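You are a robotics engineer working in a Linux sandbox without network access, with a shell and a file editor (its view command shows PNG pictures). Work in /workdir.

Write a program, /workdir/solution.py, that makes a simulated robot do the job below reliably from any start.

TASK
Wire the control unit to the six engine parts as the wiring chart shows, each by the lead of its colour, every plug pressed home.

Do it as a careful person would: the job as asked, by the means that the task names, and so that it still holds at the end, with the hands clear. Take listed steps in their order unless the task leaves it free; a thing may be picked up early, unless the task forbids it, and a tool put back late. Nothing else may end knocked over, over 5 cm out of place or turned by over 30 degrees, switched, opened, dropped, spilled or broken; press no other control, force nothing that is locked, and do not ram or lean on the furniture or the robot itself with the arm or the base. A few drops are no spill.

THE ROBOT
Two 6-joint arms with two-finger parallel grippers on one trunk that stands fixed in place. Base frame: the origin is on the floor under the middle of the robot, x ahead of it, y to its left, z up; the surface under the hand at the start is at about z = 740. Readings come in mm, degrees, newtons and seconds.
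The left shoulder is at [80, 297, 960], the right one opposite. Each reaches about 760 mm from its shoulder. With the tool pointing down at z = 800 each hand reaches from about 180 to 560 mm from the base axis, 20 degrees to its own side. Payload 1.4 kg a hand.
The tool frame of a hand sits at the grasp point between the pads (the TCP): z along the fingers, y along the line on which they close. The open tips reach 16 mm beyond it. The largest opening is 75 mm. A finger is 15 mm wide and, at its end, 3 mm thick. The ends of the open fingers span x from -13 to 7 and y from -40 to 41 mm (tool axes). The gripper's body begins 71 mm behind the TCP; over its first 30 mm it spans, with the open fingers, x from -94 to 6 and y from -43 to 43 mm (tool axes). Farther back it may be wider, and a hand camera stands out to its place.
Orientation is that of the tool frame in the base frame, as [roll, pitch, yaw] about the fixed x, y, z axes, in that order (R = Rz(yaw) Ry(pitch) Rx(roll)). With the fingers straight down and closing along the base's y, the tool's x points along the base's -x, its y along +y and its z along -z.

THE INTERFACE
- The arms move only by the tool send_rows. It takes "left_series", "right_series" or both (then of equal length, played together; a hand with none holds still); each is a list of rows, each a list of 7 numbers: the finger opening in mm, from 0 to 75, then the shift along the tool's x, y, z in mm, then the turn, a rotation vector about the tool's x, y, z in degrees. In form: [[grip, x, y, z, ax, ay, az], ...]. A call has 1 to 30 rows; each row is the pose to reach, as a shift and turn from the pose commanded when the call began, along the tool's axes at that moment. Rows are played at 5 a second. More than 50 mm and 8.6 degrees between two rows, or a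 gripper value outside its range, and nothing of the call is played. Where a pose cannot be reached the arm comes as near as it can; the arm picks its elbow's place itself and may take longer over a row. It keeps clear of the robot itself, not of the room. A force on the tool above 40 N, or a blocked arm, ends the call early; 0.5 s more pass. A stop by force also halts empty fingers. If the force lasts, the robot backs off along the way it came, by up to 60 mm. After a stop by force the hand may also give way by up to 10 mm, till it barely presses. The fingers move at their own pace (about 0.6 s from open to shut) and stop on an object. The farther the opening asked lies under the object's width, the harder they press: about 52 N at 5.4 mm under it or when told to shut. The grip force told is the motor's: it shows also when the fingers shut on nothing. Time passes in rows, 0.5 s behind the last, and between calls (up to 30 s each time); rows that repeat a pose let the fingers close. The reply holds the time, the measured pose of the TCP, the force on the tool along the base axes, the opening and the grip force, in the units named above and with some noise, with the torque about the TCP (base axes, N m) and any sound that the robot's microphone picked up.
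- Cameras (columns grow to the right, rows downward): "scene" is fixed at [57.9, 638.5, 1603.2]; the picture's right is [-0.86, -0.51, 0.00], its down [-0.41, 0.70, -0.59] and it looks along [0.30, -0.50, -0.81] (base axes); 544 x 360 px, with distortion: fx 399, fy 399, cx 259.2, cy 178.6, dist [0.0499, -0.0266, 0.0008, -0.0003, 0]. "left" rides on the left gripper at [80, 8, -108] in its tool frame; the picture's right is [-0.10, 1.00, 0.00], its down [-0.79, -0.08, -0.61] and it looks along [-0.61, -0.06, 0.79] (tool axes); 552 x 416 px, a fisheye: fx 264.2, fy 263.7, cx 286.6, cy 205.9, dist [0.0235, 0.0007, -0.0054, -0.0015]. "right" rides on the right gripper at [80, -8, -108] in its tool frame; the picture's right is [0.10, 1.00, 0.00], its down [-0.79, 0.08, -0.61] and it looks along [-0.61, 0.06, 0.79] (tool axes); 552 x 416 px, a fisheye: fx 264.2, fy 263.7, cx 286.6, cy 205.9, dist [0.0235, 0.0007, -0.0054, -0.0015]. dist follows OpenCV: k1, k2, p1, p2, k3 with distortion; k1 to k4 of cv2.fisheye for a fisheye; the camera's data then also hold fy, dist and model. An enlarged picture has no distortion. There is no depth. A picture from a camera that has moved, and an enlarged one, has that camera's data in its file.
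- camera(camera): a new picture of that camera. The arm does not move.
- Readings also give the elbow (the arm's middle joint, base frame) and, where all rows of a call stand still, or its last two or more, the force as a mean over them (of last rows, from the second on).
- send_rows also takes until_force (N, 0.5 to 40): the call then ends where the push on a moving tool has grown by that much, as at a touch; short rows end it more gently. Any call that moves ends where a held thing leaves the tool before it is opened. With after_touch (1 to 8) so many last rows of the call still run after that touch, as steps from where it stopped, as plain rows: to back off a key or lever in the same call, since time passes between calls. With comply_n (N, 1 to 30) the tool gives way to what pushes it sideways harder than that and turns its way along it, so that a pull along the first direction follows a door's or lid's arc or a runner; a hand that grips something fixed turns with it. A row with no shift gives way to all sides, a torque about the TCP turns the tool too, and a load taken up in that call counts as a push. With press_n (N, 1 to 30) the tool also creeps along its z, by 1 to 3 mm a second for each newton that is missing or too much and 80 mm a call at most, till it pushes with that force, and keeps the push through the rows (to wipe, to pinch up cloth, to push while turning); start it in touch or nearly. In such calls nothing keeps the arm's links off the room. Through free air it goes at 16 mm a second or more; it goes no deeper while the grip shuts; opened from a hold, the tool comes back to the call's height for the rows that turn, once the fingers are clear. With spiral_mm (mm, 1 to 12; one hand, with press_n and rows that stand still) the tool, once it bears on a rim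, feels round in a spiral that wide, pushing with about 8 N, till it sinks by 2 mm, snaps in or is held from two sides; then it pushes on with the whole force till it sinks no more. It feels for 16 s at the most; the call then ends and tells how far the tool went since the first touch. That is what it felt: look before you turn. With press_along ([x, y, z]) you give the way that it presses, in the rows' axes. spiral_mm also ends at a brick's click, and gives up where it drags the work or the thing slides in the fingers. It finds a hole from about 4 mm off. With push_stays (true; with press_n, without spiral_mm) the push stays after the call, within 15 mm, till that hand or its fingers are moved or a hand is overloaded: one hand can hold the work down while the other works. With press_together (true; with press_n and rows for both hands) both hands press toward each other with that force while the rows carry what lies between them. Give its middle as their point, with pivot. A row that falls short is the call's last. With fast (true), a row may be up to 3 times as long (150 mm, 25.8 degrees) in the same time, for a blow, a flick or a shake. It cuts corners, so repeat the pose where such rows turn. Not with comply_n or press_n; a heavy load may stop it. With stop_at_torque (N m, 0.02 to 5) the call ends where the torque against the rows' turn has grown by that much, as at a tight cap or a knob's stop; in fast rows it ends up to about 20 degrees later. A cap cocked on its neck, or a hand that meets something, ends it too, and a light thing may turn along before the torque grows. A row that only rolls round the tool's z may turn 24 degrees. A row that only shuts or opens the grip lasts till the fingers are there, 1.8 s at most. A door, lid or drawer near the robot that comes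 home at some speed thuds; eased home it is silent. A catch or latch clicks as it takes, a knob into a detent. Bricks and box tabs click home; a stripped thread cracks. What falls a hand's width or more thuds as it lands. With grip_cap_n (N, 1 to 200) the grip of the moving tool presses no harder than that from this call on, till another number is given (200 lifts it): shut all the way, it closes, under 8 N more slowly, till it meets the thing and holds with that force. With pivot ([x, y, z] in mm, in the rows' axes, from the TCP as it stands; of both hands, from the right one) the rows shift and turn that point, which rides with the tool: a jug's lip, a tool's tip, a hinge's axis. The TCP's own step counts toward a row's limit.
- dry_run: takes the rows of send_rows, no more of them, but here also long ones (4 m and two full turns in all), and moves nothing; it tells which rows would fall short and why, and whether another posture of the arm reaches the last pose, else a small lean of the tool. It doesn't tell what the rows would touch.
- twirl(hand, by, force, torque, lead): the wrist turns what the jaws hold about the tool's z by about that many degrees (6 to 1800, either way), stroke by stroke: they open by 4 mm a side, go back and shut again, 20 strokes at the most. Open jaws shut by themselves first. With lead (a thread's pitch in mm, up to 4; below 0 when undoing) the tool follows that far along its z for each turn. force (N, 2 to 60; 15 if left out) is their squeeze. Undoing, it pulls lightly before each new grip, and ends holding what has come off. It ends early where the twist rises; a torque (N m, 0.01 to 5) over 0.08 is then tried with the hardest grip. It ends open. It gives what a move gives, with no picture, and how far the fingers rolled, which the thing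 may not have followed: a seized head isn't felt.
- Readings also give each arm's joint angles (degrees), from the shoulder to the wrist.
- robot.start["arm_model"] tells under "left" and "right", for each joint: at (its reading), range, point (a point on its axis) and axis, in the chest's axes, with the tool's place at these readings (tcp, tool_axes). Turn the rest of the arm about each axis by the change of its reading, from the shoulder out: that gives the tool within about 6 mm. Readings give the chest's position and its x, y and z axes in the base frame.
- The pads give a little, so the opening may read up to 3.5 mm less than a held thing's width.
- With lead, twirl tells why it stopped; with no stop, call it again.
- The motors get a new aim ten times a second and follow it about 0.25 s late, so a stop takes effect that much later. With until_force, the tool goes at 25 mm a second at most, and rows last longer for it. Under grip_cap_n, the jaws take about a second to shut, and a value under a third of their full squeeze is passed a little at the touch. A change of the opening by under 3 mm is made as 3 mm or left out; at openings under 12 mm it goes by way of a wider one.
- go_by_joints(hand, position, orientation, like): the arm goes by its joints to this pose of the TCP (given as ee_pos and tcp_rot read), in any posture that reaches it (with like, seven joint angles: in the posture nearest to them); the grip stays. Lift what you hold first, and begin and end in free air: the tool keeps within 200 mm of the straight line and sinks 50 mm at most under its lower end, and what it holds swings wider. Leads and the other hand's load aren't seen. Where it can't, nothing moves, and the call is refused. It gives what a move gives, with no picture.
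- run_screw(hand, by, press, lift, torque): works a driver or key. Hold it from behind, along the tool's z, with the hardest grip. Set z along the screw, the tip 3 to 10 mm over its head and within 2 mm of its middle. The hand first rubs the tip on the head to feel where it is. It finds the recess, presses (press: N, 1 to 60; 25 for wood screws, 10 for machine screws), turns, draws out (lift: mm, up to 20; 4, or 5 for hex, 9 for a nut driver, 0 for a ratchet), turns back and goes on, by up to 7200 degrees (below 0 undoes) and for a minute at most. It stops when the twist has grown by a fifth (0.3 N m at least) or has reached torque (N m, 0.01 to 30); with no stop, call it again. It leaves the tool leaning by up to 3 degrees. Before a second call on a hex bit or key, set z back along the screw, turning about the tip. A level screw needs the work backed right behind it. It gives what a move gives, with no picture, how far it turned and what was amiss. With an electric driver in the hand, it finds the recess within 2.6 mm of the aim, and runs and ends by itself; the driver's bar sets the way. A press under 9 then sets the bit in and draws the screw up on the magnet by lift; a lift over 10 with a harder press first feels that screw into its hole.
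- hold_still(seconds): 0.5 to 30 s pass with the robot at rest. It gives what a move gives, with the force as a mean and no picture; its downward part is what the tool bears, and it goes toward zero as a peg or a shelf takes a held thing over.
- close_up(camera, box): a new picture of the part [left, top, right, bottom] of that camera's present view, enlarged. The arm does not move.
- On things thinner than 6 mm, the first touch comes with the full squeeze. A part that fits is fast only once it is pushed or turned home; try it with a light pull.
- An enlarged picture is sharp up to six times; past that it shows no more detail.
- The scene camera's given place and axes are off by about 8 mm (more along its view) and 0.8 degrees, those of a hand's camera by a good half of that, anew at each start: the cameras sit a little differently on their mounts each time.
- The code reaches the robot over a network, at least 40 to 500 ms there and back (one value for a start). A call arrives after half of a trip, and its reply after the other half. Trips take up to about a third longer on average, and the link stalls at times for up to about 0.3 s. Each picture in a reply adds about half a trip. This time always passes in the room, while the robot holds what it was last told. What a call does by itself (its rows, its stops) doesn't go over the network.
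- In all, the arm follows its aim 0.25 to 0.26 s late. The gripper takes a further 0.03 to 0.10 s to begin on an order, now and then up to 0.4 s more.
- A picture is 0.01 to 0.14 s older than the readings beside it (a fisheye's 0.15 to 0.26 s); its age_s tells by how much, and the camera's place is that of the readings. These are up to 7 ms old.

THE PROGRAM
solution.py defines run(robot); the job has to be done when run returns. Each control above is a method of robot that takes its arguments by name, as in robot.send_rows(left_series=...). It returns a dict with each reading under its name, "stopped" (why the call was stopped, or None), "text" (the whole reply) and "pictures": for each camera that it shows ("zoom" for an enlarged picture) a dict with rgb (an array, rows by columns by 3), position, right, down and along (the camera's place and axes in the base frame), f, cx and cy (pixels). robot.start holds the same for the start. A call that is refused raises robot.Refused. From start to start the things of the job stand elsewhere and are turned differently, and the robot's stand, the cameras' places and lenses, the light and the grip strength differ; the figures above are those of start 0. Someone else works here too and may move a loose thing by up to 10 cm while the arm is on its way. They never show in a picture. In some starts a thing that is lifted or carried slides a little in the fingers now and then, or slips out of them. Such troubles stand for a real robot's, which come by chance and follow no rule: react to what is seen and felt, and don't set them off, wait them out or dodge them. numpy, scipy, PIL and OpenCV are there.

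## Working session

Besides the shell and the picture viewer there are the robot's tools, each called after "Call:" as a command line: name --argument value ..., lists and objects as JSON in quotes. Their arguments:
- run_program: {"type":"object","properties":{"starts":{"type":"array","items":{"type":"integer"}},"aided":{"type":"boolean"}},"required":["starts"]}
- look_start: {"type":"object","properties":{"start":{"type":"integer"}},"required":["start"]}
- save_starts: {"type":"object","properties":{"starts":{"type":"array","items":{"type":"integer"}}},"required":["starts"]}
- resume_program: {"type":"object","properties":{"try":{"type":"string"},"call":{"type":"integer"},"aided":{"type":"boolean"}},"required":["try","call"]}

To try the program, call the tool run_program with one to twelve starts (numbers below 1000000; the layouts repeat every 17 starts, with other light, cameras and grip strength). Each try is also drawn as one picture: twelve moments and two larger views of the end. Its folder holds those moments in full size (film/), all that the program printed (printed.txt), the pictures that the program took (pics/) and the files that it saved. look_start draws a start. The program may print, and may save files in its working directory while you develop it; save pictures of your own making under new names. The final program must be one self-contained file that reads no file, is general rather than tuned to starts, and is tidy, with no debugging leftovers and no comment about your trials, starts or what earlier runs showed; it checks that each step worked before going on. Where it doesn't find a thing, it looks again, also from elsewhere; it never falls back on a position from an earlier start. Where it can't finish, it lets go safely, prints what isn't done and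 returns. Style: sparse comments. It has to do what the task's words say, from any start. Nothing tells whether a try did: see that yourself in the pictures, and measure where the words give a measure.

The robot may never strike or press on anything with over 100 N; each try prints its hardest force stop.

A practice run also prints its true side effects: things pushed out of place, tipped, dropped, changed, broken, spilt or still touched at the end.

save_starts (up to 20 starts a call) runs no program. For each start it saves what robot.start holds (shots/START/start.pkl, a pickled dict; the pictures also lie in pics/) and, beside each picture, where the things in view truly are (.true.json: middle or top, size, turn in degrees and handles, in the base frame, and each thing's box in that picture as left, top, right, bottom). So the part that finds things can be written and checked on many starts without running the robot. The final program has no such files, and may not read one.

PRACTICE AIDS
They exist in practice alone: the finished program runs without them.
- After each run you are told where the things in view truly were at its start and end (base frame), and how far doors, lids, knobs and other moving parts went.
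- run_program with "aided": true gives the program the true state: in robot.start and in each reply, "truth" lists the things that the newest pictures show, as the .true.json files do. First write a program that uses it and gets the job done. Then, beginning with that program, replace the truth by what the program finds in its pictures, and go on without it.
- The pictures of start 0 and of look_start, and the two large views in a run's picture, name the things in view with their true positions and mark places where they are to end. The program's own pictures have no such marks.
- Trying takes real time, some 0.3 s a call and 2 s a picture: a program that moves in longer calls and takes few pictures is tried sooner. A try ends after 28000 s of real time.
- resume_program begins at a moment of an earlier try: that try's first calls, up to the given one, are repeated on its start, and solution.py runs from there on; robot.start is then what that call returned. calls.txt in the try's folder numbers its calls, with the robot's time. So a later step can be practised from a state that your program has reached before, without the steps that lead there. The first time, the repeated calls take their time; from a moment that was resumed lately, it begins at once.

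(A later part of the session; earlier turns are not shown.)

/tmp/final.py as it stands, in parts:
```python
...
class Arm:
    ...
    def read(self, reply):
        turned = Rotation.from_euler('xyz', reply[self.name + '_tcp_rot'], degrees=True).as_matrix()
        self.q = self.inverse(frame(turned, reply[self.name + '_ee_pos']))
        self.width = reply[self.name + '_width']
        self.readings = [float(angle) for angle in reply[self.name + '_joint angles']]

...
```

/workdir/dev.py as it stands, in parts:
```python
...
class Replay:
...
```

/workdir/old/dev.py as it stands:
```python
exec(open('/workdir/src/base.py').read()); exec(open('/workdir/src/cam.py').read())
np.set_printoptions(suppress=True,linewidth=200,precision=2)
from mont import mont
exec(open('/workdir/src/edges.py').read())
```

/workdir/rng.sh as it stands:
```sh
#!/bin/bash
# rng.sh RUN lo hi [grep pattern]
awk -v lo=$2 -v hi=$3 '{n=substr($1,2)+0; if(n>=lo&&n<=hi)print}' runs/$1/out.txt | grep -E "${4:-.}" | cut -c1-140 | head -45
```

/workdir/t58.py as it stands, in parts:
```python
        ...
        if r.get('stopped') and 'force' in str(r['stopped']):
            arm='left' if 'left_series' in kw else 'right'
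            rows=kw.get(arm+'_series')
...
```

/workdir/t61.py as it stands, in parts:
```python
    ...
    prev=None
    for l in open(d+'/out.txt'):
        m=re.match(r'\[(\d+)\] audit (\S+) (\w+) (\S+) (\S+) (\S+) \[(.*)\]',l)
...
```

View /workdir/v/m.png

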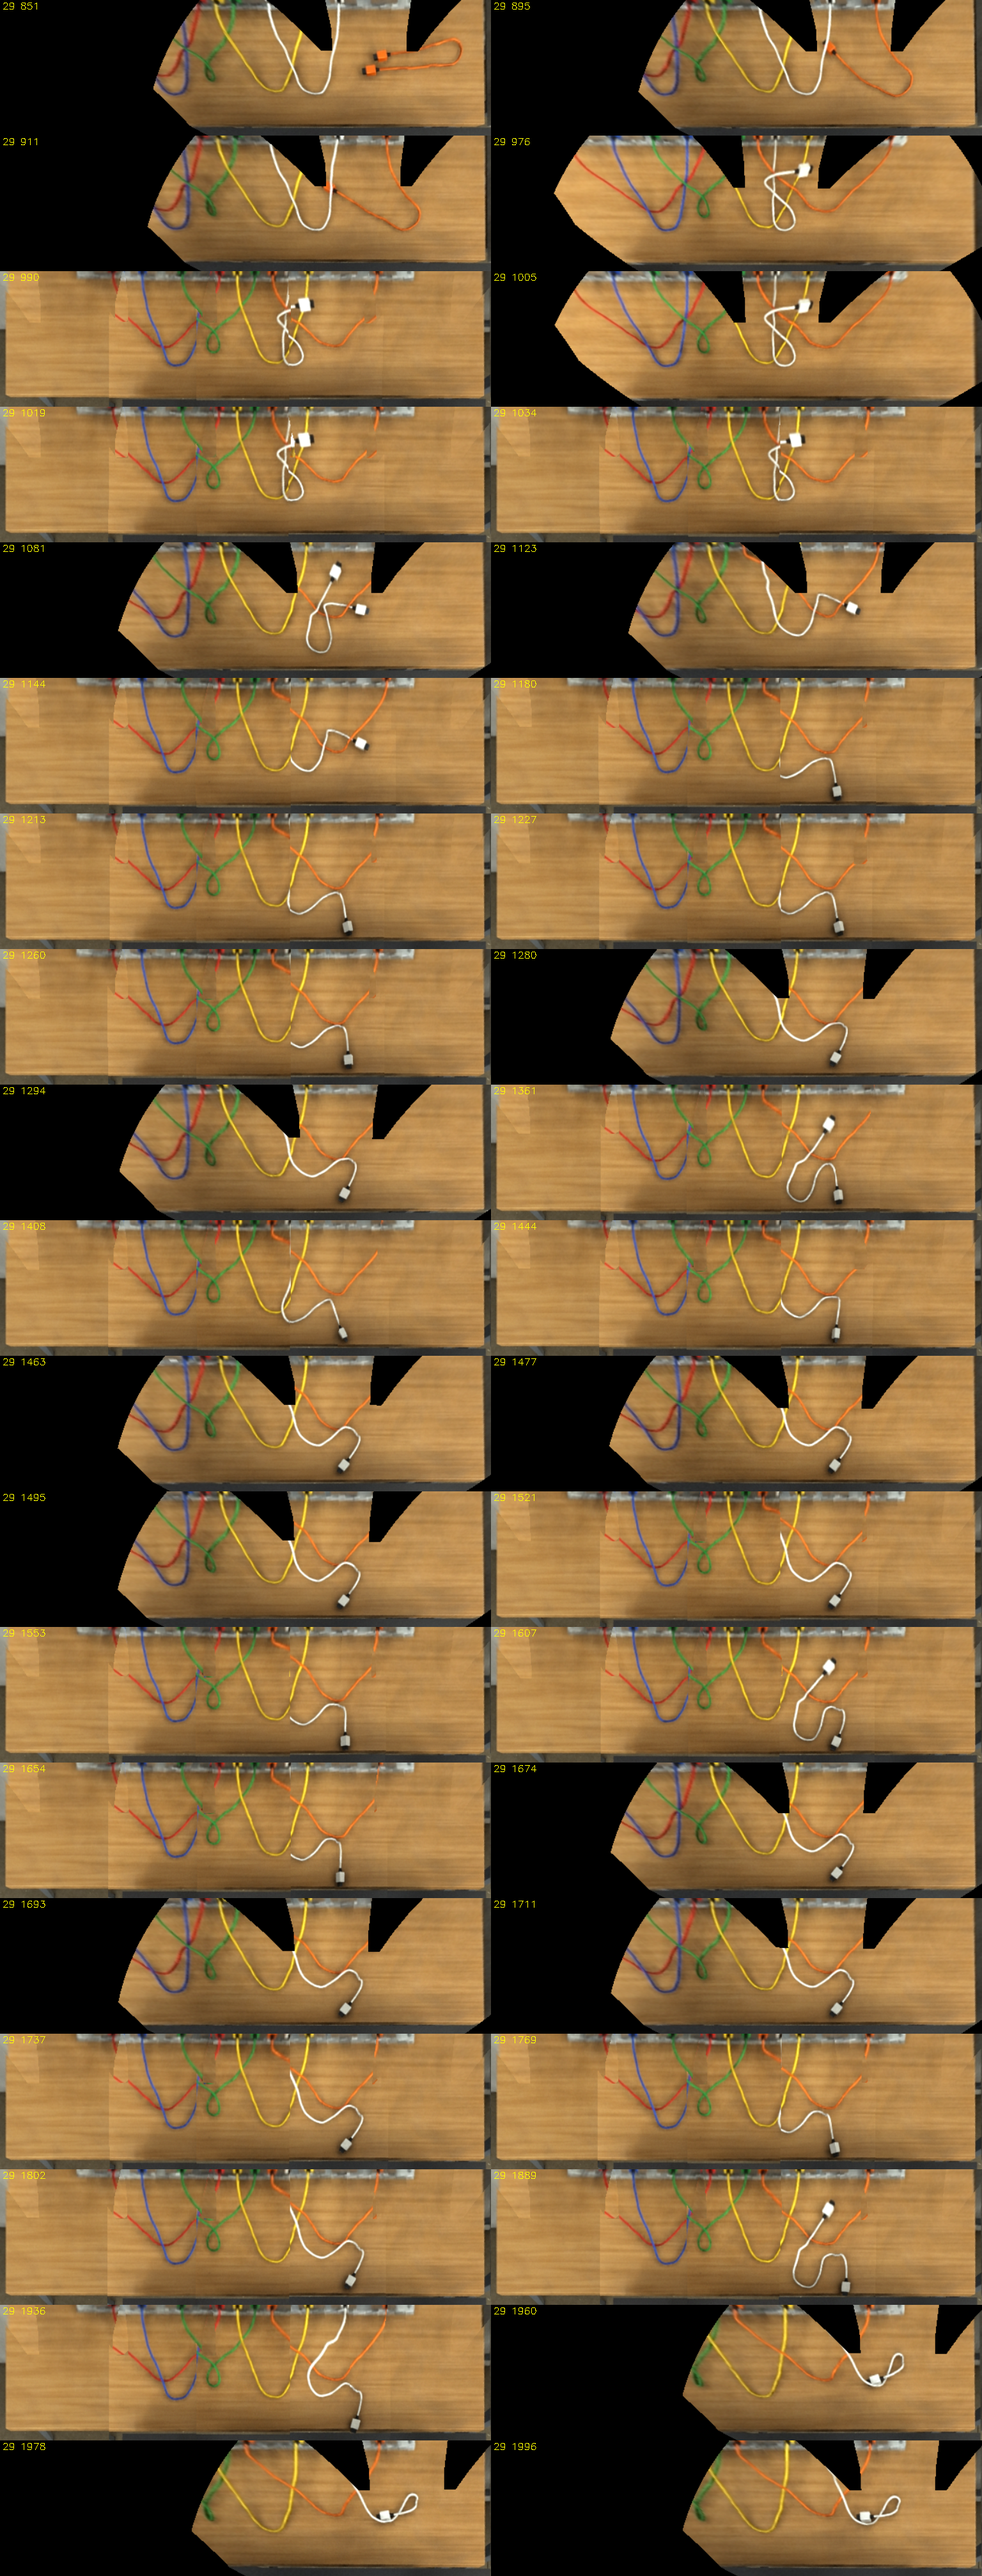

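```bash
cd /workdir; ./rng.sh 049_start229 1282 1312; cat src/e_arm.py
```

```text
[1282] inspect white 0.66 0.84 [ 226.21 -111.84  747.57] [152.08  -1.43   1.27]
[1282] best 3.86 COIL
[1282] PLAN white [-256.78 -258.99] 152.08 right (23 False 10) COIL 3.86
[1285] inspect white 0.64 0.82 [ 221.92 -114.07  749.37] [151.33  -1.75   0.41]
[1288] inspect white 0.66 0.79 [ 222.84 -114.01  750.01] [151.29  -1.31   0.32]
[1289] TROUBLE the right arm stopped short: out of reach
[1291] STEP white
[1296] inspect white 0.69 0.84 [ 225.9  -111.46  747.96] [151.92  -1.65   1.16]
[1296] best 6.86 COIL
[1296] PLAN white [-257.09 -258.61] 151.92 right (23 False 10) COIL 6.86
[1299] inspect white 0.61 0.83 [ 221.59 -114.22  749.02] [151.29  -1.81   0.06]
[1302] inspect white 0.66 0.77 [ 222.75 -114.08  749.92] [151.3   -1.33   0.29]
[1307] TROUBLE the right arm stopped short: out of reach
[1309] TROUBLE in recover the right arm stopped short: out of reach
[1311] STEP white
# ---------------------------------------------------------------- arms

JOINTS = [0, 1, 3, 4, 5, 6]
STIFFNESS = np.array([80, 80, 80, 10, 10, 10]) * 1000.
FRICTION = np.array([.26, .62, .62, .36, .4, .38]) * DEG
# An arm's errors: joint offsets, sag under load, the camera's shift and turn on its mount, a shift of the whole arm.
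USUAL_ERRORS = np.r_[np.zeros(7), [.35 * DEG] * 3, np.zeros(11)]
ERROR_SPREAD = np.r_[[.4 * DEG] * 3, [3 * DEG] * 3, [.25 * DEG] * 6, [5.] * 3, [.5 * DEG] * 3, [20.] * 3]


class Arm:
    """One arm: its kinematics, what is known of its errors, and its motion.

    Joint angles are the motors' readings; poses are true ones unless named otherwise."""

    def __init__(self, robot, name):
        self.robot, self.name = robot, name
        self.side = 1 if name == 'left' else -1
        model = robot.start['arm_model'][name]
        points = np.array(model['point'])[JOINTS] + robot.start['chest position']
        self.signs = np.array([-self.side, 1, 1, 1, -self.side, -self.side])
        self.zero = np.array([0, 0, 0, 0, 90, 0])
        self.limits = np.sort(self.angles(np.array(model['range']).T), 0)
        q = self.angles(model['at'])
        self.base = np.r_[points[0, :2], points[1, 2]]
        self.offset = norm(points[1] - self.base)
        self.upper, self.fore = norm(np.diff(points[1:4], axis=0))
        self.crook = q[1] + q[2] - np.arccos((points[3, 2] - points[2, 2]) / self.fore)
        self.link = (points[4] - points[3]) @ about(2, q[0]) @ about(1, q[1:4].sum()) @ Z
        self.reach = np.zeros(3)
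        wrist = self.forward(q)
        self.reach = apply(inv(wrist), np.add(model['tcp'], robot.start['chest position'])) * (1, 0, 1)
        self.errors = USUAL_ERRORS.copy()
        self.gain = None
        self.read(robot.start)
        self.aim = self.q.copy()
        self.grip, self.synced, self.way = 75., False, np.zeros(6)
        self.partner, self.sounds = None, ''
        self.lens = View(robot.start['pictures'][name], self)
        self.given_mount = inv(self.forward(self.q)) @ self.lens.reported
        table = apply(inv(self.lens.reported), np.mgrid[240:450:5, -200:400:5, TABLE:TABLE + 1].reshape(3, -1).T)
        self.gain = WOOD / np.median(sample(self.lens.rgb, self.lens.project(table[self.lens.sees(table, 8.)])), 0)

    def angles(self, degrees):
        return (np.asarray(degrees, float)[..., JOINTS] - self.zero) * self.signs * DEG

    def chain(self, q):
        """The tool's pose and each joint's point and axis."""
        R = about(2, q[0])
        shoulder = self.base + R[:, 0] * self.offset
        elbow = shoulder + R @ about(1, q[1])[:, 2] * self.upper
        pitch = elbow + R @ about(1, q[1] + q[2] - self.crook)[:, 2] * self.fore
        link = R @ about(1, q[1] + q[2] + q[3])
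        wrist = pitch + link[:, 2] * self.link
        tool = link @ about(0, q[4]) @ about(2, q[5])
        return (frame(tool, wrist + tool @ self.reach), np.array([self.base, shoulder, elbow, pitch, wrist, wrist]),
                np.array([Z, R[:, 1], R[:, 1], R[:, 1], link[:, 0], tool[:, 2]]))

    def forward(self, q):
        return self.chain(q)[0]

    def jacobian(self, q, point):
        _, points, axes = self.chain(q)
        return np.r_[np.cross(axes, point - points).T, axes.T]

    def inverse(self, T):
        wrist = T[:3, 3] - T[:3, :3] @ self.reach - self.base
        azimuth = np.arctan2(wrist[1], wrist[0])
        M = about(2, -azimuth) @ T[:3, :3]
        pitch = np.arctan2(M[0, 2], M[2, 2]) % (2 * np.pi)
        out = np.hypot(*wrist[:2]) - self.offset - self.link * np.sin(pitch)
        up = wrist[2] - self.link * np.cos(pitch)
        cosine = (out ** 2 + up ** 2 - self.upper ** 2 - self.fore ** 2) / (2 * self.upper * self.fore)
        bend = np.arccos(np.clip(cosine, -1, 1))
        lift = np.arctan2(out, up) - np.arctan2(self.fore * np.sin(bend), self.upper + self.fore * np.cos(bend))
        elbow = bend + self.crook
        return np.array([azimuth, lift, elbow, pitch - lift - elbow, -np.arcsin(np.clip(M[1, 2], -1, 1)),
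                         np.arctan2(M[1, 0], M[1, 1])])

    def room(self, q):
        """The least angle left to a joint's limit, to a stretched elbow or to the robot's own body."""
        return min((q - self.limits[0]).min(), (self.limits[1] - q).min(), q[2] - self.crook - 14 * DEG,
                   146 * DEG - q[2], 61 * DEG + self.side * q[0])

    def motor(self, T):
        """The middle of the motor that stands out ahead of the wrist."""
        _, points, axes = self.chain(self.inverse(T))
        return points[4] - 75 * axes[4]

    def loads(self, q):
        T, points, axes = self.chain(q)
        lever = T[:3, 3] - T[:3, :3] @ self.reach / 2 - points
        return (axes[:, 1] * lever[:, 0] - axes[:, 0] * lever[:, 1]) / 400

    def bent(self, q):
        return self.errors[:6] + self.errors[6:12] * self.loads(q)

    def true_pose(self, q):
        return shifted(self.forward(q + self.bent(q)), self.errors[18:])

    def solve(self, T):
        q = self.inverse(shifted(T, -self.errors[18:]))
        return q - self.bent(q - self.bent(q))

    @property
    def pose(self):
        return self.true_pose(self.q)

    @property
    def mount(self):
        return frame(turn(self.errors[15:18]) @ self.given_mount[:3, :3], self.given_mount[:3, 3] + self.errors[12:15])

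    def read(self, reply):
        turned = Rotation.from_euler('xyz', reply[self.name + '_tcp_rot'], degrees=True).as_matrix()
        self.q = self.inverse(frame(turned, reply[self.name + '_ee_pos']))
        self.width = reply[self.name + '_width']
        self.readings = [float(angle) for angle in reply[self.name + '_joint angles']]

    def call(self, control, **arguments):
        try:
            reply = getattr(self.robot, control)(**arguments)
        except self.robot.Refused as refusal:
            raise Trouble(f'the {self.name} arm refused: {refusal}') from None
        self.sounds += str(reply.get('heard') or '')
        log_heard(reply)
        return reply

    def heard(self, sound):
        """Whether this sound has come since the last time of asking."""
        came, self.sounds = sound in self.sounds, self.sounds.replace(sound, '')
        return came

    def play(self, aims, grip=None, **options):
        """Commands these joint angles, one a row."""
        self.grip = self.grip if grip is None else grip
        aims = [step for a, b in zip([self.aim] + aims, aims) for step in self.steps(a, b, 40)]
        for first in range(0, len(aims), 30):
            part, start = aims[first:first + 30], self.forward(self.aim)
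            moves = [difference(start, self.forward(q)) / (1, 1, 1, DEG, DEG, DEG) for q in part]
            rows = [[float(v) for v in (self.grip, *move)] for move in moves]
            reply = self.call('send_rows', **{self.name + '_series': rows}, **options)
            self.read(reply)
            self.aim = part[-1].copy()
            if reply['stopped'] or 'out of reach' in reply['text']:
                for arm in (self, self.partner) if reply['stopped'] else (self,):
                    arm.read(reply)
                    arm.aim, arm.synced = arm.q.copy(), False
                raise Trouble(f'the {self.name} arm stopped short: {reply["stopped"] or "out of reach"}')

    def sync(self):
        """Rows count from the commanded pose, so after a stop it is set anew, in free air."""
        q, T = self.q, self.forward(self.q)
        turned = Rotation.from_matrix(T[:3, :3]).as_euler('xyz', degrees=True)
        reply = self.call('go_by_joints', hand=self.name, position=T[:3, 3].tolist(), orientation=turned.tolist(),
                          like=self.readings)
        self.read(reply)
        self.aim, self.synced = q, not reply['stopped']

    def steps(self, start, end, stride):
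        """Joint angles from start to end, with the tool moving by stride (mm) at most."""
        move = difference(self.forward(start), self.forward(end))
        count = int(max(norm(move[:3]), 300 * norm(move[3:]), 300 * np.abs(end - start).max()) / stride) + 1
        return [start + (end - start) * k / count for k in range(1, count + 1)]

    def follow(self, path, grip=None, stride=30., rest=0):
        """Moves through these joint angles, aiming ahead by what friction holds each joint back."""
        aims, at = [], self.q
        for q in path:
            self.way = np.where(np.abs(q - at) > .3 * DEG, np.sign(q - at), self.way)
            aims += [step + self.way * FRICTION for step in self.steps(at, q, stride)]
            at = q
        self.play(aims + aims[-1:] * rest, grip)

    def glide(self, T, grip=None, stride=5.):
        q = self.solve(T)
        if self.room(q) < -2 * DEG:
            raise Trouble(f'the {self.name} arm cannot reach that far')
        self.follow([q], grip, stride)

    def creep(self, shift, stride=3.):
        """Shifts the command without turning it, so that joints which keep their direction keep their lag."""
        start, count = self.forward(self.aim), int(norm(shift) / stride) + 1
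        self.play([self.inverse(shifted(start, shift * k / count)) for k in range(1, count + 1)])

    def settle(self, point):
        """Creeps on down to a point, unless something is in the way."""
        for _ in range(3):
            miss = point - self.pose[:3, 3]
            if norm(miss * (1, 1, 1.6)) < 2.5 or self.pose[2, 3] - self.true_pose(self.aim)[2, 3] > 14:
                break
            self.creep(miss)

    def leaning(self, q, point, force):
        """The aim at which the soft joints, standing at q, press a point of the tool with this force."""
        return q + self.jacobian(q, apply(self.forward(q), point))[:3].T @ force / STIFFNESS

    def set_grip(self, grip, force=200):
        self.play([self.aim] * 4, grip, grip_cap_n=force)

    def look(self):
        return View(self.call('camera', camera=self.name)['pictures'][self.name], self)

    def zoom(self, point, half):
        """An enlarged picture of what lies within half (mm) of a point in the camera frame."""
        u, v = self.lens.project(np.asarray(point, float))
        reach = max(half * self.lens.f[0] / norm(point), 44)
        width, height = self.lens.size
        u, v = np.clip(u, reach, width - reach), np.clip(v, reach, height - reach)
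        box = [int(round(value)) for value in (u - reach, v - reach, u + reach, v + reach)]
        return View(self.call('close_up', camera=self.name, box=box)['pictures']['zoom'], self)


class Calibration:
    """The bench's place and both arms' errors, from every sight of the bench so far."""

    PLAY = .15 * DEG

    def __init__(self, arms):
        self.arms, self.sights, self.fingers = arms, [], {}
        self.bench = None

    def count(self, arm):
        return sum(sight[0] is arm for sight in self.sights)

    def add(self, view, T, information):
        if self.bench is None:
            seen = view.pose @ T
            self.bench = frame(turn(Z * heading_of(seen)), (*seen[:2, 3], TABLE + SOCKET_HEIGHT))
        covariance = 2 * np.linalg.inv(information + 1e-6 * np.eye(6))
        covariance[4, 4] += (1.5 * DEG) ** 2
        self.sights.append((view.arm, view.q, T, covariance))
        self.update(4 if self.count(view.arm) < 6 else 1)

    def update(self, rounds):
        size = len(USUAL_ERRORS)
        for _ in range(rounds):
            spread = np.r_[1e3, 1e3, 1, ERROR_SPREAD, ERROR_SPREAD]
            A = np.diag(1 / spread ** 2)
            b = np.concatenate([np.zeros(3)] + [USUAL_ERRORS - arm.errors for arm in self.arms]) / spread ** 2
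            for n, arm in enumerate(self.arms):
                own = 3 + n * size + np.arange(size)
                for J, r, weight in self.evidence(arm):
                    index = np.r_[:3, own]
                    A[np.ix_(index, index)] += J.T @ weight @ J
                    b[index] += J.T @ weight @ r
            step = np.linalg.solve(A, b)
            self.bench = frame(turn(Z * step[2]) @ self.bench[:3, :3], self.bench[:3, 3] + (*step[:2], 0))
            for arm, change in zip(self.arms, step[3:].reshape(2, -1)):
                arm.errors = arm.errors + change

    def evidence(self, arm):
        """Each measurement's derivatives (by the bench's place and the arm's errors), misfit and weight."""
        q = arm.lens.q
        read = arm.forward(q)[:3, 3]
        joints = arm.jacobian(q, read)[:3]
        yield (np.c_[np.zeros((3, 3)), joints, joints * arm.loads(q), np.zeros((3, 6)), np.eye(3)],
               read - arm.true_pose(q)[:3, 3], np.eye(3) / 6 ** 2)
        if arm in self.fingers:
            yield np.eye(24)[15:18], self.fingers[arm] - arm.mount[:3, 3], np.eye(3) / .3 ** 2
        for q, T, covariance in (sight[1:] for sight in self.sights if sight[0] is arm):
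            tool = arm.true_pose(q)
            camera = tool @ arm.mount
            seen, axes = camera @ T, tool[:3, :3]
            back = np.kron(np.eye(2), seen[:3, :3].T)
            joints = back @ arm.jacobian(q + arm.bent(q), seen[:3, 3] - arm.errors[18:])
            mount = back @ np.block([[axes, np.cross(axes.T, seen[:3, 3] - camera[:3, 3]).T], [np.zeros((3, 3)), axes]])
            weight = np.linalg.inv(covariance + self.PLAY ** 2 * joints @ joints.T)
            r = difference(seen, self.bench)
            yield (np.c_[-back[:, [0, 1, 5]], joints, joints * arm.loads(q), mount, back[:, :3]], r,
                   weight / (1 + r @ weight @ r / 30 * (self.count(arm) > 5)))
```

```bash
cd /workdir; cat > t62.py <<'E'
from dev import *
import glob,sys
for d in sorted(glob.glob('runs/0[34]*')):
    n=d.split('/')[1]
    try: o=open(d+'/out.txt').read()
    except Exception: continue
    if 'out of reach' not in o: continue
    rb=Replay(n)
    for i,(nm,kw,r) in enumerate(rb.calls):
        t=r.get('text','') if isinstance(r,dict) else ''
        if 'out of reach' in t:
            a='left' if 'left_series' in kw else 'right'
            k=t.index('out of reach')
            print(n,i,a,np.round(r[a+'_ee_pos']),np.round(r[a+'_joint angles']),'|',t[max(k-40,0):k+120].replace('\n',' '))
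E
python3 t62.py | cut -c1-330 | head -40
```

```text
030_start53 918 left [219. 241. 811.] [ 35.  11.   0. 139.  40.  98. -30.] | elbow: [117.1, 260.1, 1218.9] left hand out of reach, approached as far as the arm can: row 21 (row 21: the arm would meet the robot's body; short by 17.0 mm an
030_start53 964 left [211. 164. 847.] [ 52.   4.   0. 133.  45.  94. -34.] | _elbow: [84.2, 268.0, 1223.1] left hand out of reach, approached as far as the arm can: row 22 (row 22: the arm would meet the robot's body; short by 18.0 mm an
030_start58 327 right [ 257. -174.  826.] [ 47.   7.   0. 137.  36.  97. -64.] | lbow: [94.2, -263.0, 1222.0] right hand out of reach, approached as far as the arm can: row 22 (row 22: the arm would meet the robot's body; short by 8.0 mm and
031_start60 455 left [216. 206. 846.] [ 50.   7.   0. 134.  49. 102. -35.] | _elbow: [94.0, 258.9, 1221.9] left hand out of reach, approached as far as the arm can: row 23 (row 23: the arm would meet the robot's body; short by 15.0 mm an
031_start70 802 left [215. 215. 829.] [ 42.  10.   0. 135.  46.  97. -27.] | elbow: [108.1, 258.0, 1220.1] left hand out of reach, approached as far as the arm can: row 20 (row 20: the arm would meet the robot's body; short by 19.0 mm an
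031_start70 999 left [214. 211. 829.] [ 42.  10.   0. 134.  46.  96. -26.] | elbow: [109.9, 255.0, 1220.1] left hand out of reach, approached as far as the arm can: row 21 (row 21: the arm would meet the robot's body; short by 12.0 mm an
031_start70 1051 left [201.  60. 866.] [ 47.  16.   0. 116.  55.  55. -68.] | elbow: [123.1, 234.0, 1214.0] left hand out of reach, approached as far as the arm can: row 22 (row 22: the arm would meet the robot's body; short by 20.0 mm an
031_start70 1056 left [201.  61. 866.] [ 46.  16.   0. 116.  55.  55. -68.] | elbow: [122.0, 233.9, 1213.9] left hand out of reach, approached as far as the arm can: row 22 (row 22: the arm would meet the robot's body; short by 19.0 mm an
031_start70 1061 left [200.  62. 867.] [ 46.  15.   0. 116.  55.  55. -68.] | elbow: [121.0, 236.0, 1214.9] left hand out of reach, approached as far as the arm can: row 22 (row 22: the arm would meet the robot's body; short by 21.0 mm an
031_start70 1078 left [245. 134. 820.] [ 49.   6.   0. 137.  32.  87. -70.] | _elbow: [90.9, 263.9, 1223.2] left hand out of reach, approached as far as the arm can: row 29 (row 29: the arm would meet the robot's body; short by 4.0 mm and
031_start70 1085 left [204.  57. 866.] [ 46.  17.   0. 115.  56.  52. -72.] | elbow: [127.2, 232.1, 1213.1] left hand out of reach, approached as far as the arm can: row 25 (row 25: the arm would meet the robot's body; short by 9.0 mm and
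031_start87 676 left [223. 230. 812.] [ 39.  11.   0. 139.  40.  98. -34.] | elbow: [115.0, 255.1, 1219.0] left hand out of reach, approached as far as the arm can: row 22 (row 22: the arm would meet the robot's body; short by 18.0 mm an
031_start87 796 left [222. 232. 816.] [ 39.  10.   0. 139.  41.  98. -34.] | elbow: [110.9, 259.0, 1220.2] left hand out of reach, approached as far as the arm can: row 21 (row 21: the arm would meet the robot's body; short by 4.0 mm and
031_start96 38 left [230. 233. 831.] [ 42.   8.   0. 138.  45. 102. -48.] | elbow: [103.1, 261.0, 1221.1] left hand out of reach, approached as far as the arm can: row 25 (row 25: the arm would meet the robot's body; short by 17.0 mm an
031_start96 367 left [218. 257. 813.] [ 33.  12.   0. 139.  42.  99. -35.] | elbow: [122.1, 259.1, 1218.0] left hand out of reach, approached as far as the arm can: row 18 (row 18: the arm would meet the robot's body; short by 15.0 mm an
031_start96 2360 left [297. 327. 781.] [ -3.  24.   0. 126.  50. 108. 117.] | elbow: [187.9, 305.9, 1201.2] left hand out of reach, approached as far as the arm can: row 1 (row 1: joint 6 at its end (1 is at the shoulder); short by 5.0 mm
038_start104 238 right [ 265. -246.  793.] [ 22.  25.   0. 125.  58. 112. 117.] | bow: [182.1, -251.1, 1198.9] right hand out of reach, approached as far as the arm can: row 10 (row 10: joint 6 at its end (1 is at the shoulder); short by 3.0 
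038_start104 1402 right [ 296. -201.  769.] [ 37.  27.   0. 129.  26. 119.  28.] | bow: [171.1, -218.0, 1196.0] right hand out of reach, approached as far as the arm can: row 3 (row 3: the arm would meet the robot's body; short by 7.0 mm and 0
038_start113 319 left [347. 120. 815.] [  23.   54.    0.   74.   88.   56. -101.] | elbow: [275.8, 209.8, 1115.2] left hand out of reach, approached as far as the arm can: row 5 (row 5: joint 4 at its end (1 is at the shoulder); short by 7.0 mm
038_start113 321 left [343. 121. 824.] [  23.   52.    0.   76.   88.   56. -100.] | elbow: [270.1, 212.0, 1123.1] left hand out of reach, approached as far as the arm can: row 2 (row 2: joint 4 at its end (1 is at the shoulder); short by 8.0 mm
038_start130 648 right [ 228. -118.  833.] [ 54.   5.   0. 135.  34.  88. -53.] | lbow: [84.9, -265.8, 1222.9] right hand out of reach, approached as far as the arm can: row 21 (row 21: the arm would meet the robot's body; short by 17.0 mm an
038_start63 70 left [241. 154. 810.] [ 46.   8.   0. 137.  33.  86. -59.] | elbow: [101.0, 258.1, 1221.1] left hand out of reach, approached as far as the arm can: row 27 (row 27: the arm would meet the robot's body; short by 10.0 mm an
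038_start65 393 left [324. 284. 778.] [ 12.  20.   0. 132.  37. 116. 117.] | elbow: [169.9, 277.0, 1206.9] left hand out of reach, approached as far as the arm can: row 2 (row 2: joint 6 at its end (1 is at the shoulder); short by 7.0 mm
045_start155 843 left [231. 148. 780.] [ 49.  26.   0. 126.  44.  86. -75.] | elbow: [147.9, 198.9, 1198.1] left hand out of reach, approached as far as the arm can: row 5 (row 5: the arm would meet the robot's body; short by 7.0 mm and 0
045_start155 845 left [230. 149. 780.] [ 49.  26.   0. 126.  44.  85. -75.] | elbow: [147.9, 198.9, 1198.1] left hand out of reach, approached as far as the arm can: row 1 (row 1: the arm would meet the robot's body; short by 8.0 mm and 0
045_start155 847 left [230. 149. 780.] [ 49.  26.   0. 126.  44.  85. -75.] | elbow: [147.9, 198.9, 1198.1] left hand out of reach, approached as far as the arm can: row 1 (row 1: the arm would meet the robot's body; short by 8.0 mm and 0
046_start206 234 right [257. -70. 797.] [  52.   18.    0.  128.   34.   81. -103.] | bow: [122.0, -218.8, 1211.1] right hand out of reach, approached as far as the arm can: row 2 (row 2: the arm would meet the robot's body; short by 6.0 mm and 0
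049_start229 1288 right [ 231. -101.  779.] [  45.   23.    0.  127.   42.   69. -110.] | bow: [146.2, -214.0, 1204.0] right hand out of reach, approached as far as the arm can: row 3 (row 3: the arm would meet the robot's body; short by 5.0 mm and 0
049_start229 1306 right [ 240. -105.  761.] [  43.   27.    0.  127.   39.   69. -112.] | bow: [162.0, -206.1, 1196.1] right hand out of reach, approached as far as the arm can: row 4 (row 4: the arm would meet the robot's body; short by 4.0 mm and 0
049_start229 1308 right [ 239. -104.  762.] [  43.   26.    0.  127.   39.   69. -112.] | bow: [160.2, -206.0, 1197.1] right hand out of reach, approached as far as the arm can: row 1 (row 1: the arm would meet the robot's body; short by 5.0 mm and 0
049_start229 1471 right [ 232. -103.  782.] [  38.   16.    0.  138.   29.   60. -108.] | bow: [133.2, -242.1, 1213.9] right hand out of reach, approached as far as the arm can: row 2 (row 2: the arm would meet the robot's body; short by 6.0 mm and 0
049_start229 1489 right [ 238. -109.  764.] [  37.   21.    0.  137.   27.   60. -110.] | bow: [151.1, -232.0, 1207.2] right hand out of reach, approached as far as the arm can: row 4 (row 4: the arm would meet the robot's body; short by 4.0 mm and 0
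049_start229 1503 right [ 231. -104.  782.] [  38.   16.    0.  138.   29.   60. -108.] | bow: [130.9, -243.1, 1213.9] right hand out of reach, approached as far as the arm can: row 2 (row 2: the arm would meet the robot's body; short by 3.0 mm and 0
049_start229 1687 right [ 234. -110.  761.] [  39.   25.    0.  130.   35.   63. -104.] | bow: [163.0, -216.0, 1198.0] right hand out of reach, approached as far as the arm can: row 2 (row 2: the arm would meet the robot's body; short by 4.0 mm and 0
049_start229 1706 right [ 232. -110.  763.] [  39.   24.    0.  132.   33.   63. -103.] | bow: [156.9, -220.8, 1202.0] right hand out of reach, approached as far as the arm can: row 2 (row 2: the arm would meet the robot's body; short by 5.0 mm and 0
049_start229 1720 right [ 225. -107.  773.] [  41.   22.    0.  131.   37.   62. -103.] | bow: [152.1, -221.0, 1204.0] right hand out of reach, approached as far as the arm can: row 2 (row 2: the arm would meet the robot's body; short by 4.0 mm and 0
```

```bash
cd /workdir; cat src/i_plan.py src/f_room.py
```

```text
# ---------------------------------------------------------------- choosing grasps

NOSE = X * 20
TIPS = np.array([(x, y, 16) for x in (7, -4.3) for y in (-OPENING / 2, OPENING / 2)])


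def on_edge(pose):
    return abs(attitude(pose)[2]) > 42 * DEG


def slant_of(pose):
    """How far a plug is rolled from lying squarely, flat or on edge."""
    roll = attitude(pose)[2]
    return roll - np.copysign(np.pi / 2, roll) * on_edge(pose)


class Grasp:
    """A way to take a plug by its sides: the tool tilted back over the cable or, reversed, over the nose."""

    def __init__(self, tilt, reverse, lean):
        self.tilt, self.reverse, self.lean = tilt * DEG, reverse, lean * DEG
        self.cost = abs(tilt - 31) / 8 + abs(lean) / 8
        flat = lying(X, 0)
        self.held = inv(self.tool(flat)) @ flat @ frame(about(0, self.lean))

    def tool(self, pose):
        heading, pitch, _ = attitude(pose)
        roll = np.clip(slant_of(pose), -25 * DEG, 25 * DEG) + self.lean
        R = about(2, heading) @ about(1, pitch) @ about(0, roll) @ tool_axes(np.pi * self.reverse, self.tilt)
        place = apply(pose, X * ALONG) - R[:, 2] * 9
        return frame(R, (*place[:2], underside(pose) + 1.2 - (TIPS @ R[2]).min()))


class Roll:
    """A way to take a plug that lies on edge: the upper finger of a leaning hand tips it over into the jaws."""

    WIDTH = 22.

    def __init__(self, tilt, lean):
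        self.upright = Grasp(tilt, False, 0)
        self.tilt, self.reverse, self.lean = tilt * DEG, False, lean * DEG
        self.cost, self.held = self.upright.cost + 1 + abs(abs(lean) - 33) / 5, self.upright.held
        self.tip = np.array([7, np.sign(lean) * self.WIDTH / 2, 16])

    def tool(self, pose):
        heading, pitch, _ = attitude(pose)
        axes = about(2, heading) @ about(1, pitch)
        R = axes @ about(0, self.lean) @ tool_axes(0, self.tilt)
        top = pose[:3, 3] + axes @ about(0, slant_of(pose)) @ (-6.5, -np.sign(self.lean), BODY[1])
        return frame(R, top - R @ self.tip)

    def sweep(self, pose):
        """The angle through which the plug turns till it lies square to the jaws."""
        return np.pi / 2 - abs(self.lean) + np.sign(self.lean) * slant_of(pose)

    def stroke(self, pose):
        """The fingertip's way across the table meanwhile."""
        return about(2, heading_of(pose)) @ Y * np.sign(self.lean) * 19 * self.sweep(pose)


ROLLS = [Roll(tilt, side * lean) for tilt in (31, 38, 23) for lean in (33, 38, 28) for side in (1, -1)]
GRASPS = sorted((Grasp(tilt, reverse, lean) for tilt in (31, 38, 23, 12) for reverse in (False, True)
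                 for lean in (0, 10, -10, 20, -20)), key=lambda grasp: grasp.cost)
FORWARD = [grasp for grasp in GRASPS if not grasp.reverse and not grasp.lean]


def relaxed(place, other):
    """How a plug comes to lie at a place, with its lead looping toward the robot and on to its other end."""
    gap = min(norm((place - other)[:2]), LEAD - 60) / 2
    bend = (place + other) / 2 - X * np.sqrt((LEAD / 2) ** 2 - gap ** 2)
    return lying(place, np.arctan2(place[1] - bend[1], place[0] - bend[0]))


class Planner:
    def __init__(self, room, arms):
        self.room, self.arms, self.known = room, arms, {}

    def reaches(self, arm, T, margin=4.):
        return min(arm.room(arm.solve(shifted(T, Z * rise))) for rise in (0, 48)) > margin * DEG

    def leeway(self, arm, grasp, pose, margin=4.):
        """The hand's clearance as it takes a plug so; there is none where the arm does not reach."""
        poses = [grasp.tool(pose)] + ([grasp.upright.tool(pose)] if grasp in ROLLS else [])
        if not all(self.reaches(arm, T, margin) for T in poses):
            return -np.inf
        return min(self.room.clearance(arm, T, OPENING) for T in poses)

    def serves(self, arm, name, held, margin=6.):
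        """Whether the arm can press a plug held like this into that socket."""
        T = self.room.socket(name) @ inv(held)
        q = arm.solve(T)
        pressing = arm.leaning(q, apply(held, NOSE), self.room.bench[:3, 0] * 28)
        return (arm.room(q) > margin * DEG and arm.room(pressing) > -4 * DEG
                and arm.room(arm.solve(shifted(T, -58 * X))) > (margin - 4) * DEG
                and self.room.clearance(arm, T, OPENING) > -2 and self.room.clearance(arm, T, 2 * BODY[1]) > -1)

    def servers(self, *names):
        if names not in self.known:
            self.known[names] = [(arm, grasp) for arm in self.arms for grasp in FORWARD
                                 if any(self.serves(arm, name, grasp.held) for name in names)]
        return self.known[names]

    def within_reach(self, servers, pose, swings=(0, 25, -25)):
        """Whether one of these arms can take a plug that lies about so."""
        poses = [pose @ frame(about(2, swing * DEG)) for swing in swings]
        return any(all(self.reaches(arm, grasp.tool(swung)) for swung in poses) for arm, grasp in servers)

    def outlooks(self, name, active):
        """Arms and tool poses from which a socket is seen from aside."""
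        for slant in (60, 45, 25):
            for arm in (active, active.partner):
                for heading in np.array([-slant, slant]) * arm.side * DEG:
                    eye = apply(self.room.socket(name), (*-195 * compass(heading), 175))
                    for tilt in (20, 30, 40):
                        R = tool_axes(heading_of(self.room.bench) + heading, tilt * DEG)
                        T = frame(R, eye - R @ arm.mount[:3, 3])
                        if arm.room(arm.solve(T)) > 4 * DEG and self.room.clearance(arm, T, 75) > 15:
                            yield arm, T
                            break

    def aftermath(self, plug, other, name):
        """The cost of carrying a plug to this socket, and of how that leaves the lead's other plug."""
        socket = self.room.socket(name, 30)[:3, 3]
        rest = [free for free in self.room.free_sockets(plug.colour) if free != name]
        cost = norm(socket - plug.place) / 400
        if not rest or other is None:
            return cost
        bend = apply(plug.pose, -X * LEAD / 2)
        sweep, passed = (wrap(bearing(point - bend) - heading_of(plug.pose)) for point in (socket, other.place))
        crossed = (passed > 0) == (SOCKETS[name] > SOCKETS[rest[0]])
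        left = self.room.mapped(apply(other.pose, [0 * X, 30 * X]))
        return (cost + 1.5 * crossed + 5 * ramp(sweep * np.sign(passed) - abs(passed), -15 * DEG, 0)
                + 3 * (not self.within_reach(self.servers(*rest), other.pose, (0, 10, -10)))
                + 4 * ramp(norm(socket - other.place), 280, 420) - 2 * other.landing()[0]
                + 5 * ramp(self.room.overhang(left, [name]), 30, 10) + 6 * ramp(edge_gap(left[0]), 60, 20))

    def options(self, plug, other):
        """Ways to take a plug: their cost, the arm, the grasp and the socket, or None to lay it down anew."""
        names = self.room.free_sockets(plug.colour)
        later = {name: self.aftermath(plug, other, name) for name in names}
        crowding = 8 * plug.landing()[0]
        for arm in self.arms:
            for grasp in GRASPS + ROLLS * bool(on_edge(plug.pose)):
                T, gap = grasp.tool(plug.pose), self.leeway(arm, grasp, plug.pose)
                if gap < 2:
                    continue
                cost = (crowding + grasp.cost + 3 * ramp(gap, 10, 2) + 2 * ramp(arm.room(arm.solve(T)), 15 * DEG, 0)
                        + 5 * ramp(self.room.strand_gap(T), 18, 4))
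                if grasp in ROLLS:
                    cost += 12 * ramp(grasp.sweep(plug.pose), 50 * DEG, 100 * DEG) - 2
                for name in names if not grasp.reverse and on_edge(plug.pose) == (grasp in ROLLS) else ():
                    if self.serves(arm, name, grasp.held):
                        stretch = ramp(arm.room(arm.solve(self.room.socket(name) @ inv(grasp.held))), 25 * DEG, 0)
                        yield cost + later[name] + 2 * stretch, arm, grasp, name
                yield cost + 12 + 3 * grasp.reverse, arm, grasp, None

    def way_out(self, arm, pose):
        """The shift that draws a held plug out from under a hanging cable, or None if it lies free."""
        places = self.room.mapped(apply(pose, np.outer(np.linspace(-25, 22, 8), X)))
        if self.room.overhang(places) > 7:
            return None
        ways = [np.r_[length * compass(angle * DEG), 5] for angle in range(90, 271, 30) for length in (35, 55)]
        ways = [way for way in ways if self.room.clearance(arm, shifted(arm.pose, way), OPENING) > 3
                and self.reaches(arm, shifted(arm.pose, way), 0)]
        return max(ways, key=lambda way: min(self.room.overhang(places + way[:2]), 35) - 12 * unit(way) @ pose[:3, 0],
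                   default=None)

    def resting_place(self, arm, plug, held, other, gaps, earlier):
        """Where this arm should lay a plug so that it can be taken straight to a socket.

        gaps is the free room on the table and earlier the places where the plug lay badly before."""
        names, bench = self.room.free_sockets(plug.colour), self.room.bench
        servers, goal = self.servers(*names), np.mean([self.room.socket(name)[:3, 3] for name in names], 0)
        strands = np.array([SOCKETS[name] for name in self.room.seated] + [1e3])
        loops = [loop_area(colour) for colour in CHART if not self.room.free_sockets(colour)]
        choices = []
        for spot in np.mgrid[-175:-69:15, -450:451:15, 0:1].reshape(3, -1).T:
            place = apply(bench, spot)
            pose = relaxed(place, other)
            free = np.mean([on_map(gaps, self.room.mapped(apply(pose, X * x))) for x in (-15, 0, 12)])
            span = norm(place - other)
            cost = (4 * ramp(free, 36, 10) + 3 * ramp(np.abs(strands - spot[1]).min(), 50, 20) + abs(spot[0] + 90) / 60
                    + norm(place - goal) / 400 + 20 * ramp(span, 300, 420) + 2 * ramp(span, 70, 30)
                    + 2 * sum(ramp(norm(spot[:2] - before), 90, 20) for before in earlier[:-1])
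                    + 4 * sum(ramp(box_distance(spot[:2], *loop), 30, -15) for loop in loops))
            choices += [(cost + abs(swing) / 15, pose, swing) for swing in (0, 25, -25, 50, -50, 80, -80)]
        fallback = None
        for _, pose, swing in sorted(choices, key=lambda choice: choice[0]):
            heading = heading_of(pose) + swing * DEG
            for pitch in (0, 12 * DEG):
                laid = lying(pose[:3, 3], heading, pitch, np.pi / 2 * (abs(held[1, 1]) < .7))
                T = max((laid @ frame(about(0, flip)) @ inv(held) for flip in (0, np.pi)), key=lambda T: -T[2, 2])
                if self.reaches(arm, T) and self.room.clearance(arm, T, OPENING) > 6:
                    fallback = T if fallback is None else fallback
                    if self.within_reach(servers, lying(pose[:3, 3], heading_of(pose) + swing * DEG / 2)):
                        return T
                    break
        if fallback is None:
            raise Trouble(f'no place to lay the {plug.colour} plug')
        return fallback


# ---------------------------------------------------------------- what the hands must keep clear of

BENCH_BOXES = [((8, -445, -46), (125, 445, -40)), ((14, -400, -40), (120, 400, 35)),
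               ((20, -420, -40), (120, 400, 54)), ((30, -290, -40), (100, -226, 68)),
               ((36, 336, -40), (100, 392, 128)), ((140, -230, -46), (300, 230, 500))]
BENCH_BOXES += [((0, y - 12, -9), (14, y + 12, 9)) for y in SOCKETS.values()]
ROBOT_BOX = ((-300, -450, 0), (160, 450, 905))
MOTOR_RADIUS = 40.
OPENING = 34.
BULK = 2 * 5 ** 3
# The x and z of the cable that hangs from a seated plug.
STRAND = ((-36, 0), (-48, -2), (-60, -6), (-72, -13), (-84, -22), (-96, -31), (-108, -38))


def gripper_points(width):
    """Points on the fingers, and then BULK points through the hand's body and its camera."""
    points = []
    for z in (16, 11, 5, -3, -12, -20, -32, -45, -54, -62):
        far, thick = (np.interp(-z, [-cut[0] for cut in FINGER], [cut[k] for cut in FINGER]) for k in (1, 2))
        points += [(x, side * (width / 2 + y), z) for side in (1, -1) for y in (0, thick)
                   for x in np.linspace(7, far, 3 if z > -15 else 6)]
    for (x0, y0, z0), (x1, y1, z1) in (((-94, -44, -210), (7, 44, -70)), CAMERA_BODY):
        points += list(np.mgrid[x0:x1:5j, y0:y1:5j, z0:z1:5j].reshape(3, -1).T)
    return np.array(points)


class Room:
    """The fixed things round the hands, and the plugs that are home."""

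    def __init__(self, calibration):
        self.calibration, self.seated, self.hands = calibration, {}, {}

    @property
    def bench(self):
        return self.calibration.bench

    def socket(self, name, gap=0.):
        """A plug's pose with its body this far from the socket."""
        return self.bench @ frame(p=(-BODY[0] - gap, SOCKETS[name], 0))

    def free_sockets(self, colour):
        return [name for name in CHART[colour] if name not in self.seated]

    def on_table(self, place, height=0.):
        """A place on the map as a point in the base frame."""
        return apply(self.bench, (*place, height - SOCKET_HEIGHT))

    def mapped(self, point):
        return apply(inv(self.bench), point)[..., :2]

    def seated_plugs(self):
        return [frame(p=(-BODY[0], SOCKETS[name], 0)) for name in self.seated]

    def hand(self, T, width):
        if width not in self.hands:
            self.hands[width] = gripper_points(width)
        return apply(T, self.hands[width])

    def clearance(self, arm, T, width):
        """The gap between the hand and the room; the fingers alone may come down to the table."""
        points, motor = self.hand(T, round(width)), arm.motor(T)
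        gap = min(box_distance(points, *ROBOT_BOX).min(), points[-BULK:, 2].min() - TABLE - 4,
                  motor[2] - MOTOR_RADIUS - TABLE, 40)
        if self.bench is None:
            return gap
        points, motor = apply(inv(self.bench), points), apply(inv(self.bench), motor)
        plugs = [((-36, SOCKETS[name] - 10, -7), (0, SOCKETS[name] + 10, 7)) for name in self.seated]
        boxes = np.array(BENCH_BOXES + plugs)
        return min(box_distance(points[points[:, 0] > -90, None], boxes[:, 0], boxes[:, 1]).min(initial=gap),
                   box_distance(motor, boxes[:, 0], boxes[:, 1]).min() - MOTOR_RADIUS)

    def strands(self, names=None):
        """Points (bench frame) on the cables that hang from these sockets, or from all that hold a plug."""
        return np.reshape([(x, SOCKETS[name], z) for name in names or self.seated for x, z in STRAND], (-1, 3))

    def strand_gap(self, T):
        """The gap between the open fingers and the hanging cables."""
        fingers = apply(inv(self.bench), self.hand(T, OPENING)[:-BULK])
        return norm(fingers[:, None] - self.strands()).min(initial=100)

    def overhang(self, places, names=None):
        """How far these places on the map are from lying under a hanging cable."""
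        return norm(np.reshape(places, (-1, 1, 2)) - self.strands(names)[:, :2]).min(initial=100)

    def above(self, arm, T, level, back):
        """Joint angles for a pose raised toward a level, drawn in to the shoulder where reach runs out."""
        near = self.bench is not None and apply(inv(self.bench), T[:3, 3])[0] > -120
        rise, inward = max(TABLE + level - T[2, 3], 0), unit((arm.base - T[:3, 3]) * (1, 1, 0))
        for share in (1, .8, .6, .4, .2) if rise or back * near else ():
            for pull in (0, 25, 50, 80):
                q = arm.solve(shifted(T, Z * rise * share - X * back * near + inward * min(pull, rise * share / 2)))
                if arm.room(q) > 2 * DEG:
                    return [q]
        return []

    def route(self, arm, goal, width, height):
        """Joint angles that lead to the goal: up to at least this height over the table, across and down."""
        start, end = arm.pose, arm.solve(goal)
        needed = min(12, self.clearance(arm, start, width) - 1, self.clearance(arm, goal, width) - 1)
        lowest = min(start[2, 3], goal[2, 3], TABLE + height - 20) - 2
        routes = []
        for extra in (0, 40, 90, 150):
            for back in (0, 35, 80):
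                path = [q for T in (start, goal) for q in self.above(arm, T, height + extra, back)] + [end]
                poses = [arm.true_pose(q) for a, b in zip([arm.q] + path, path) for q in arm.steps(a, b, 20)]
                margin = min(min(self.clearance(arm, T, width) - needed, T[2, 3] - lowest) for T in poses)
                if margin >= 0:
                    return path
                routes.append((margin, path))
        margin, path = max(routes, key=lambda route: route[0])
        if margin < min(-6, -needed):
            raise Trouble(f'no clear way for the {arm.name} arm')
        return path
```

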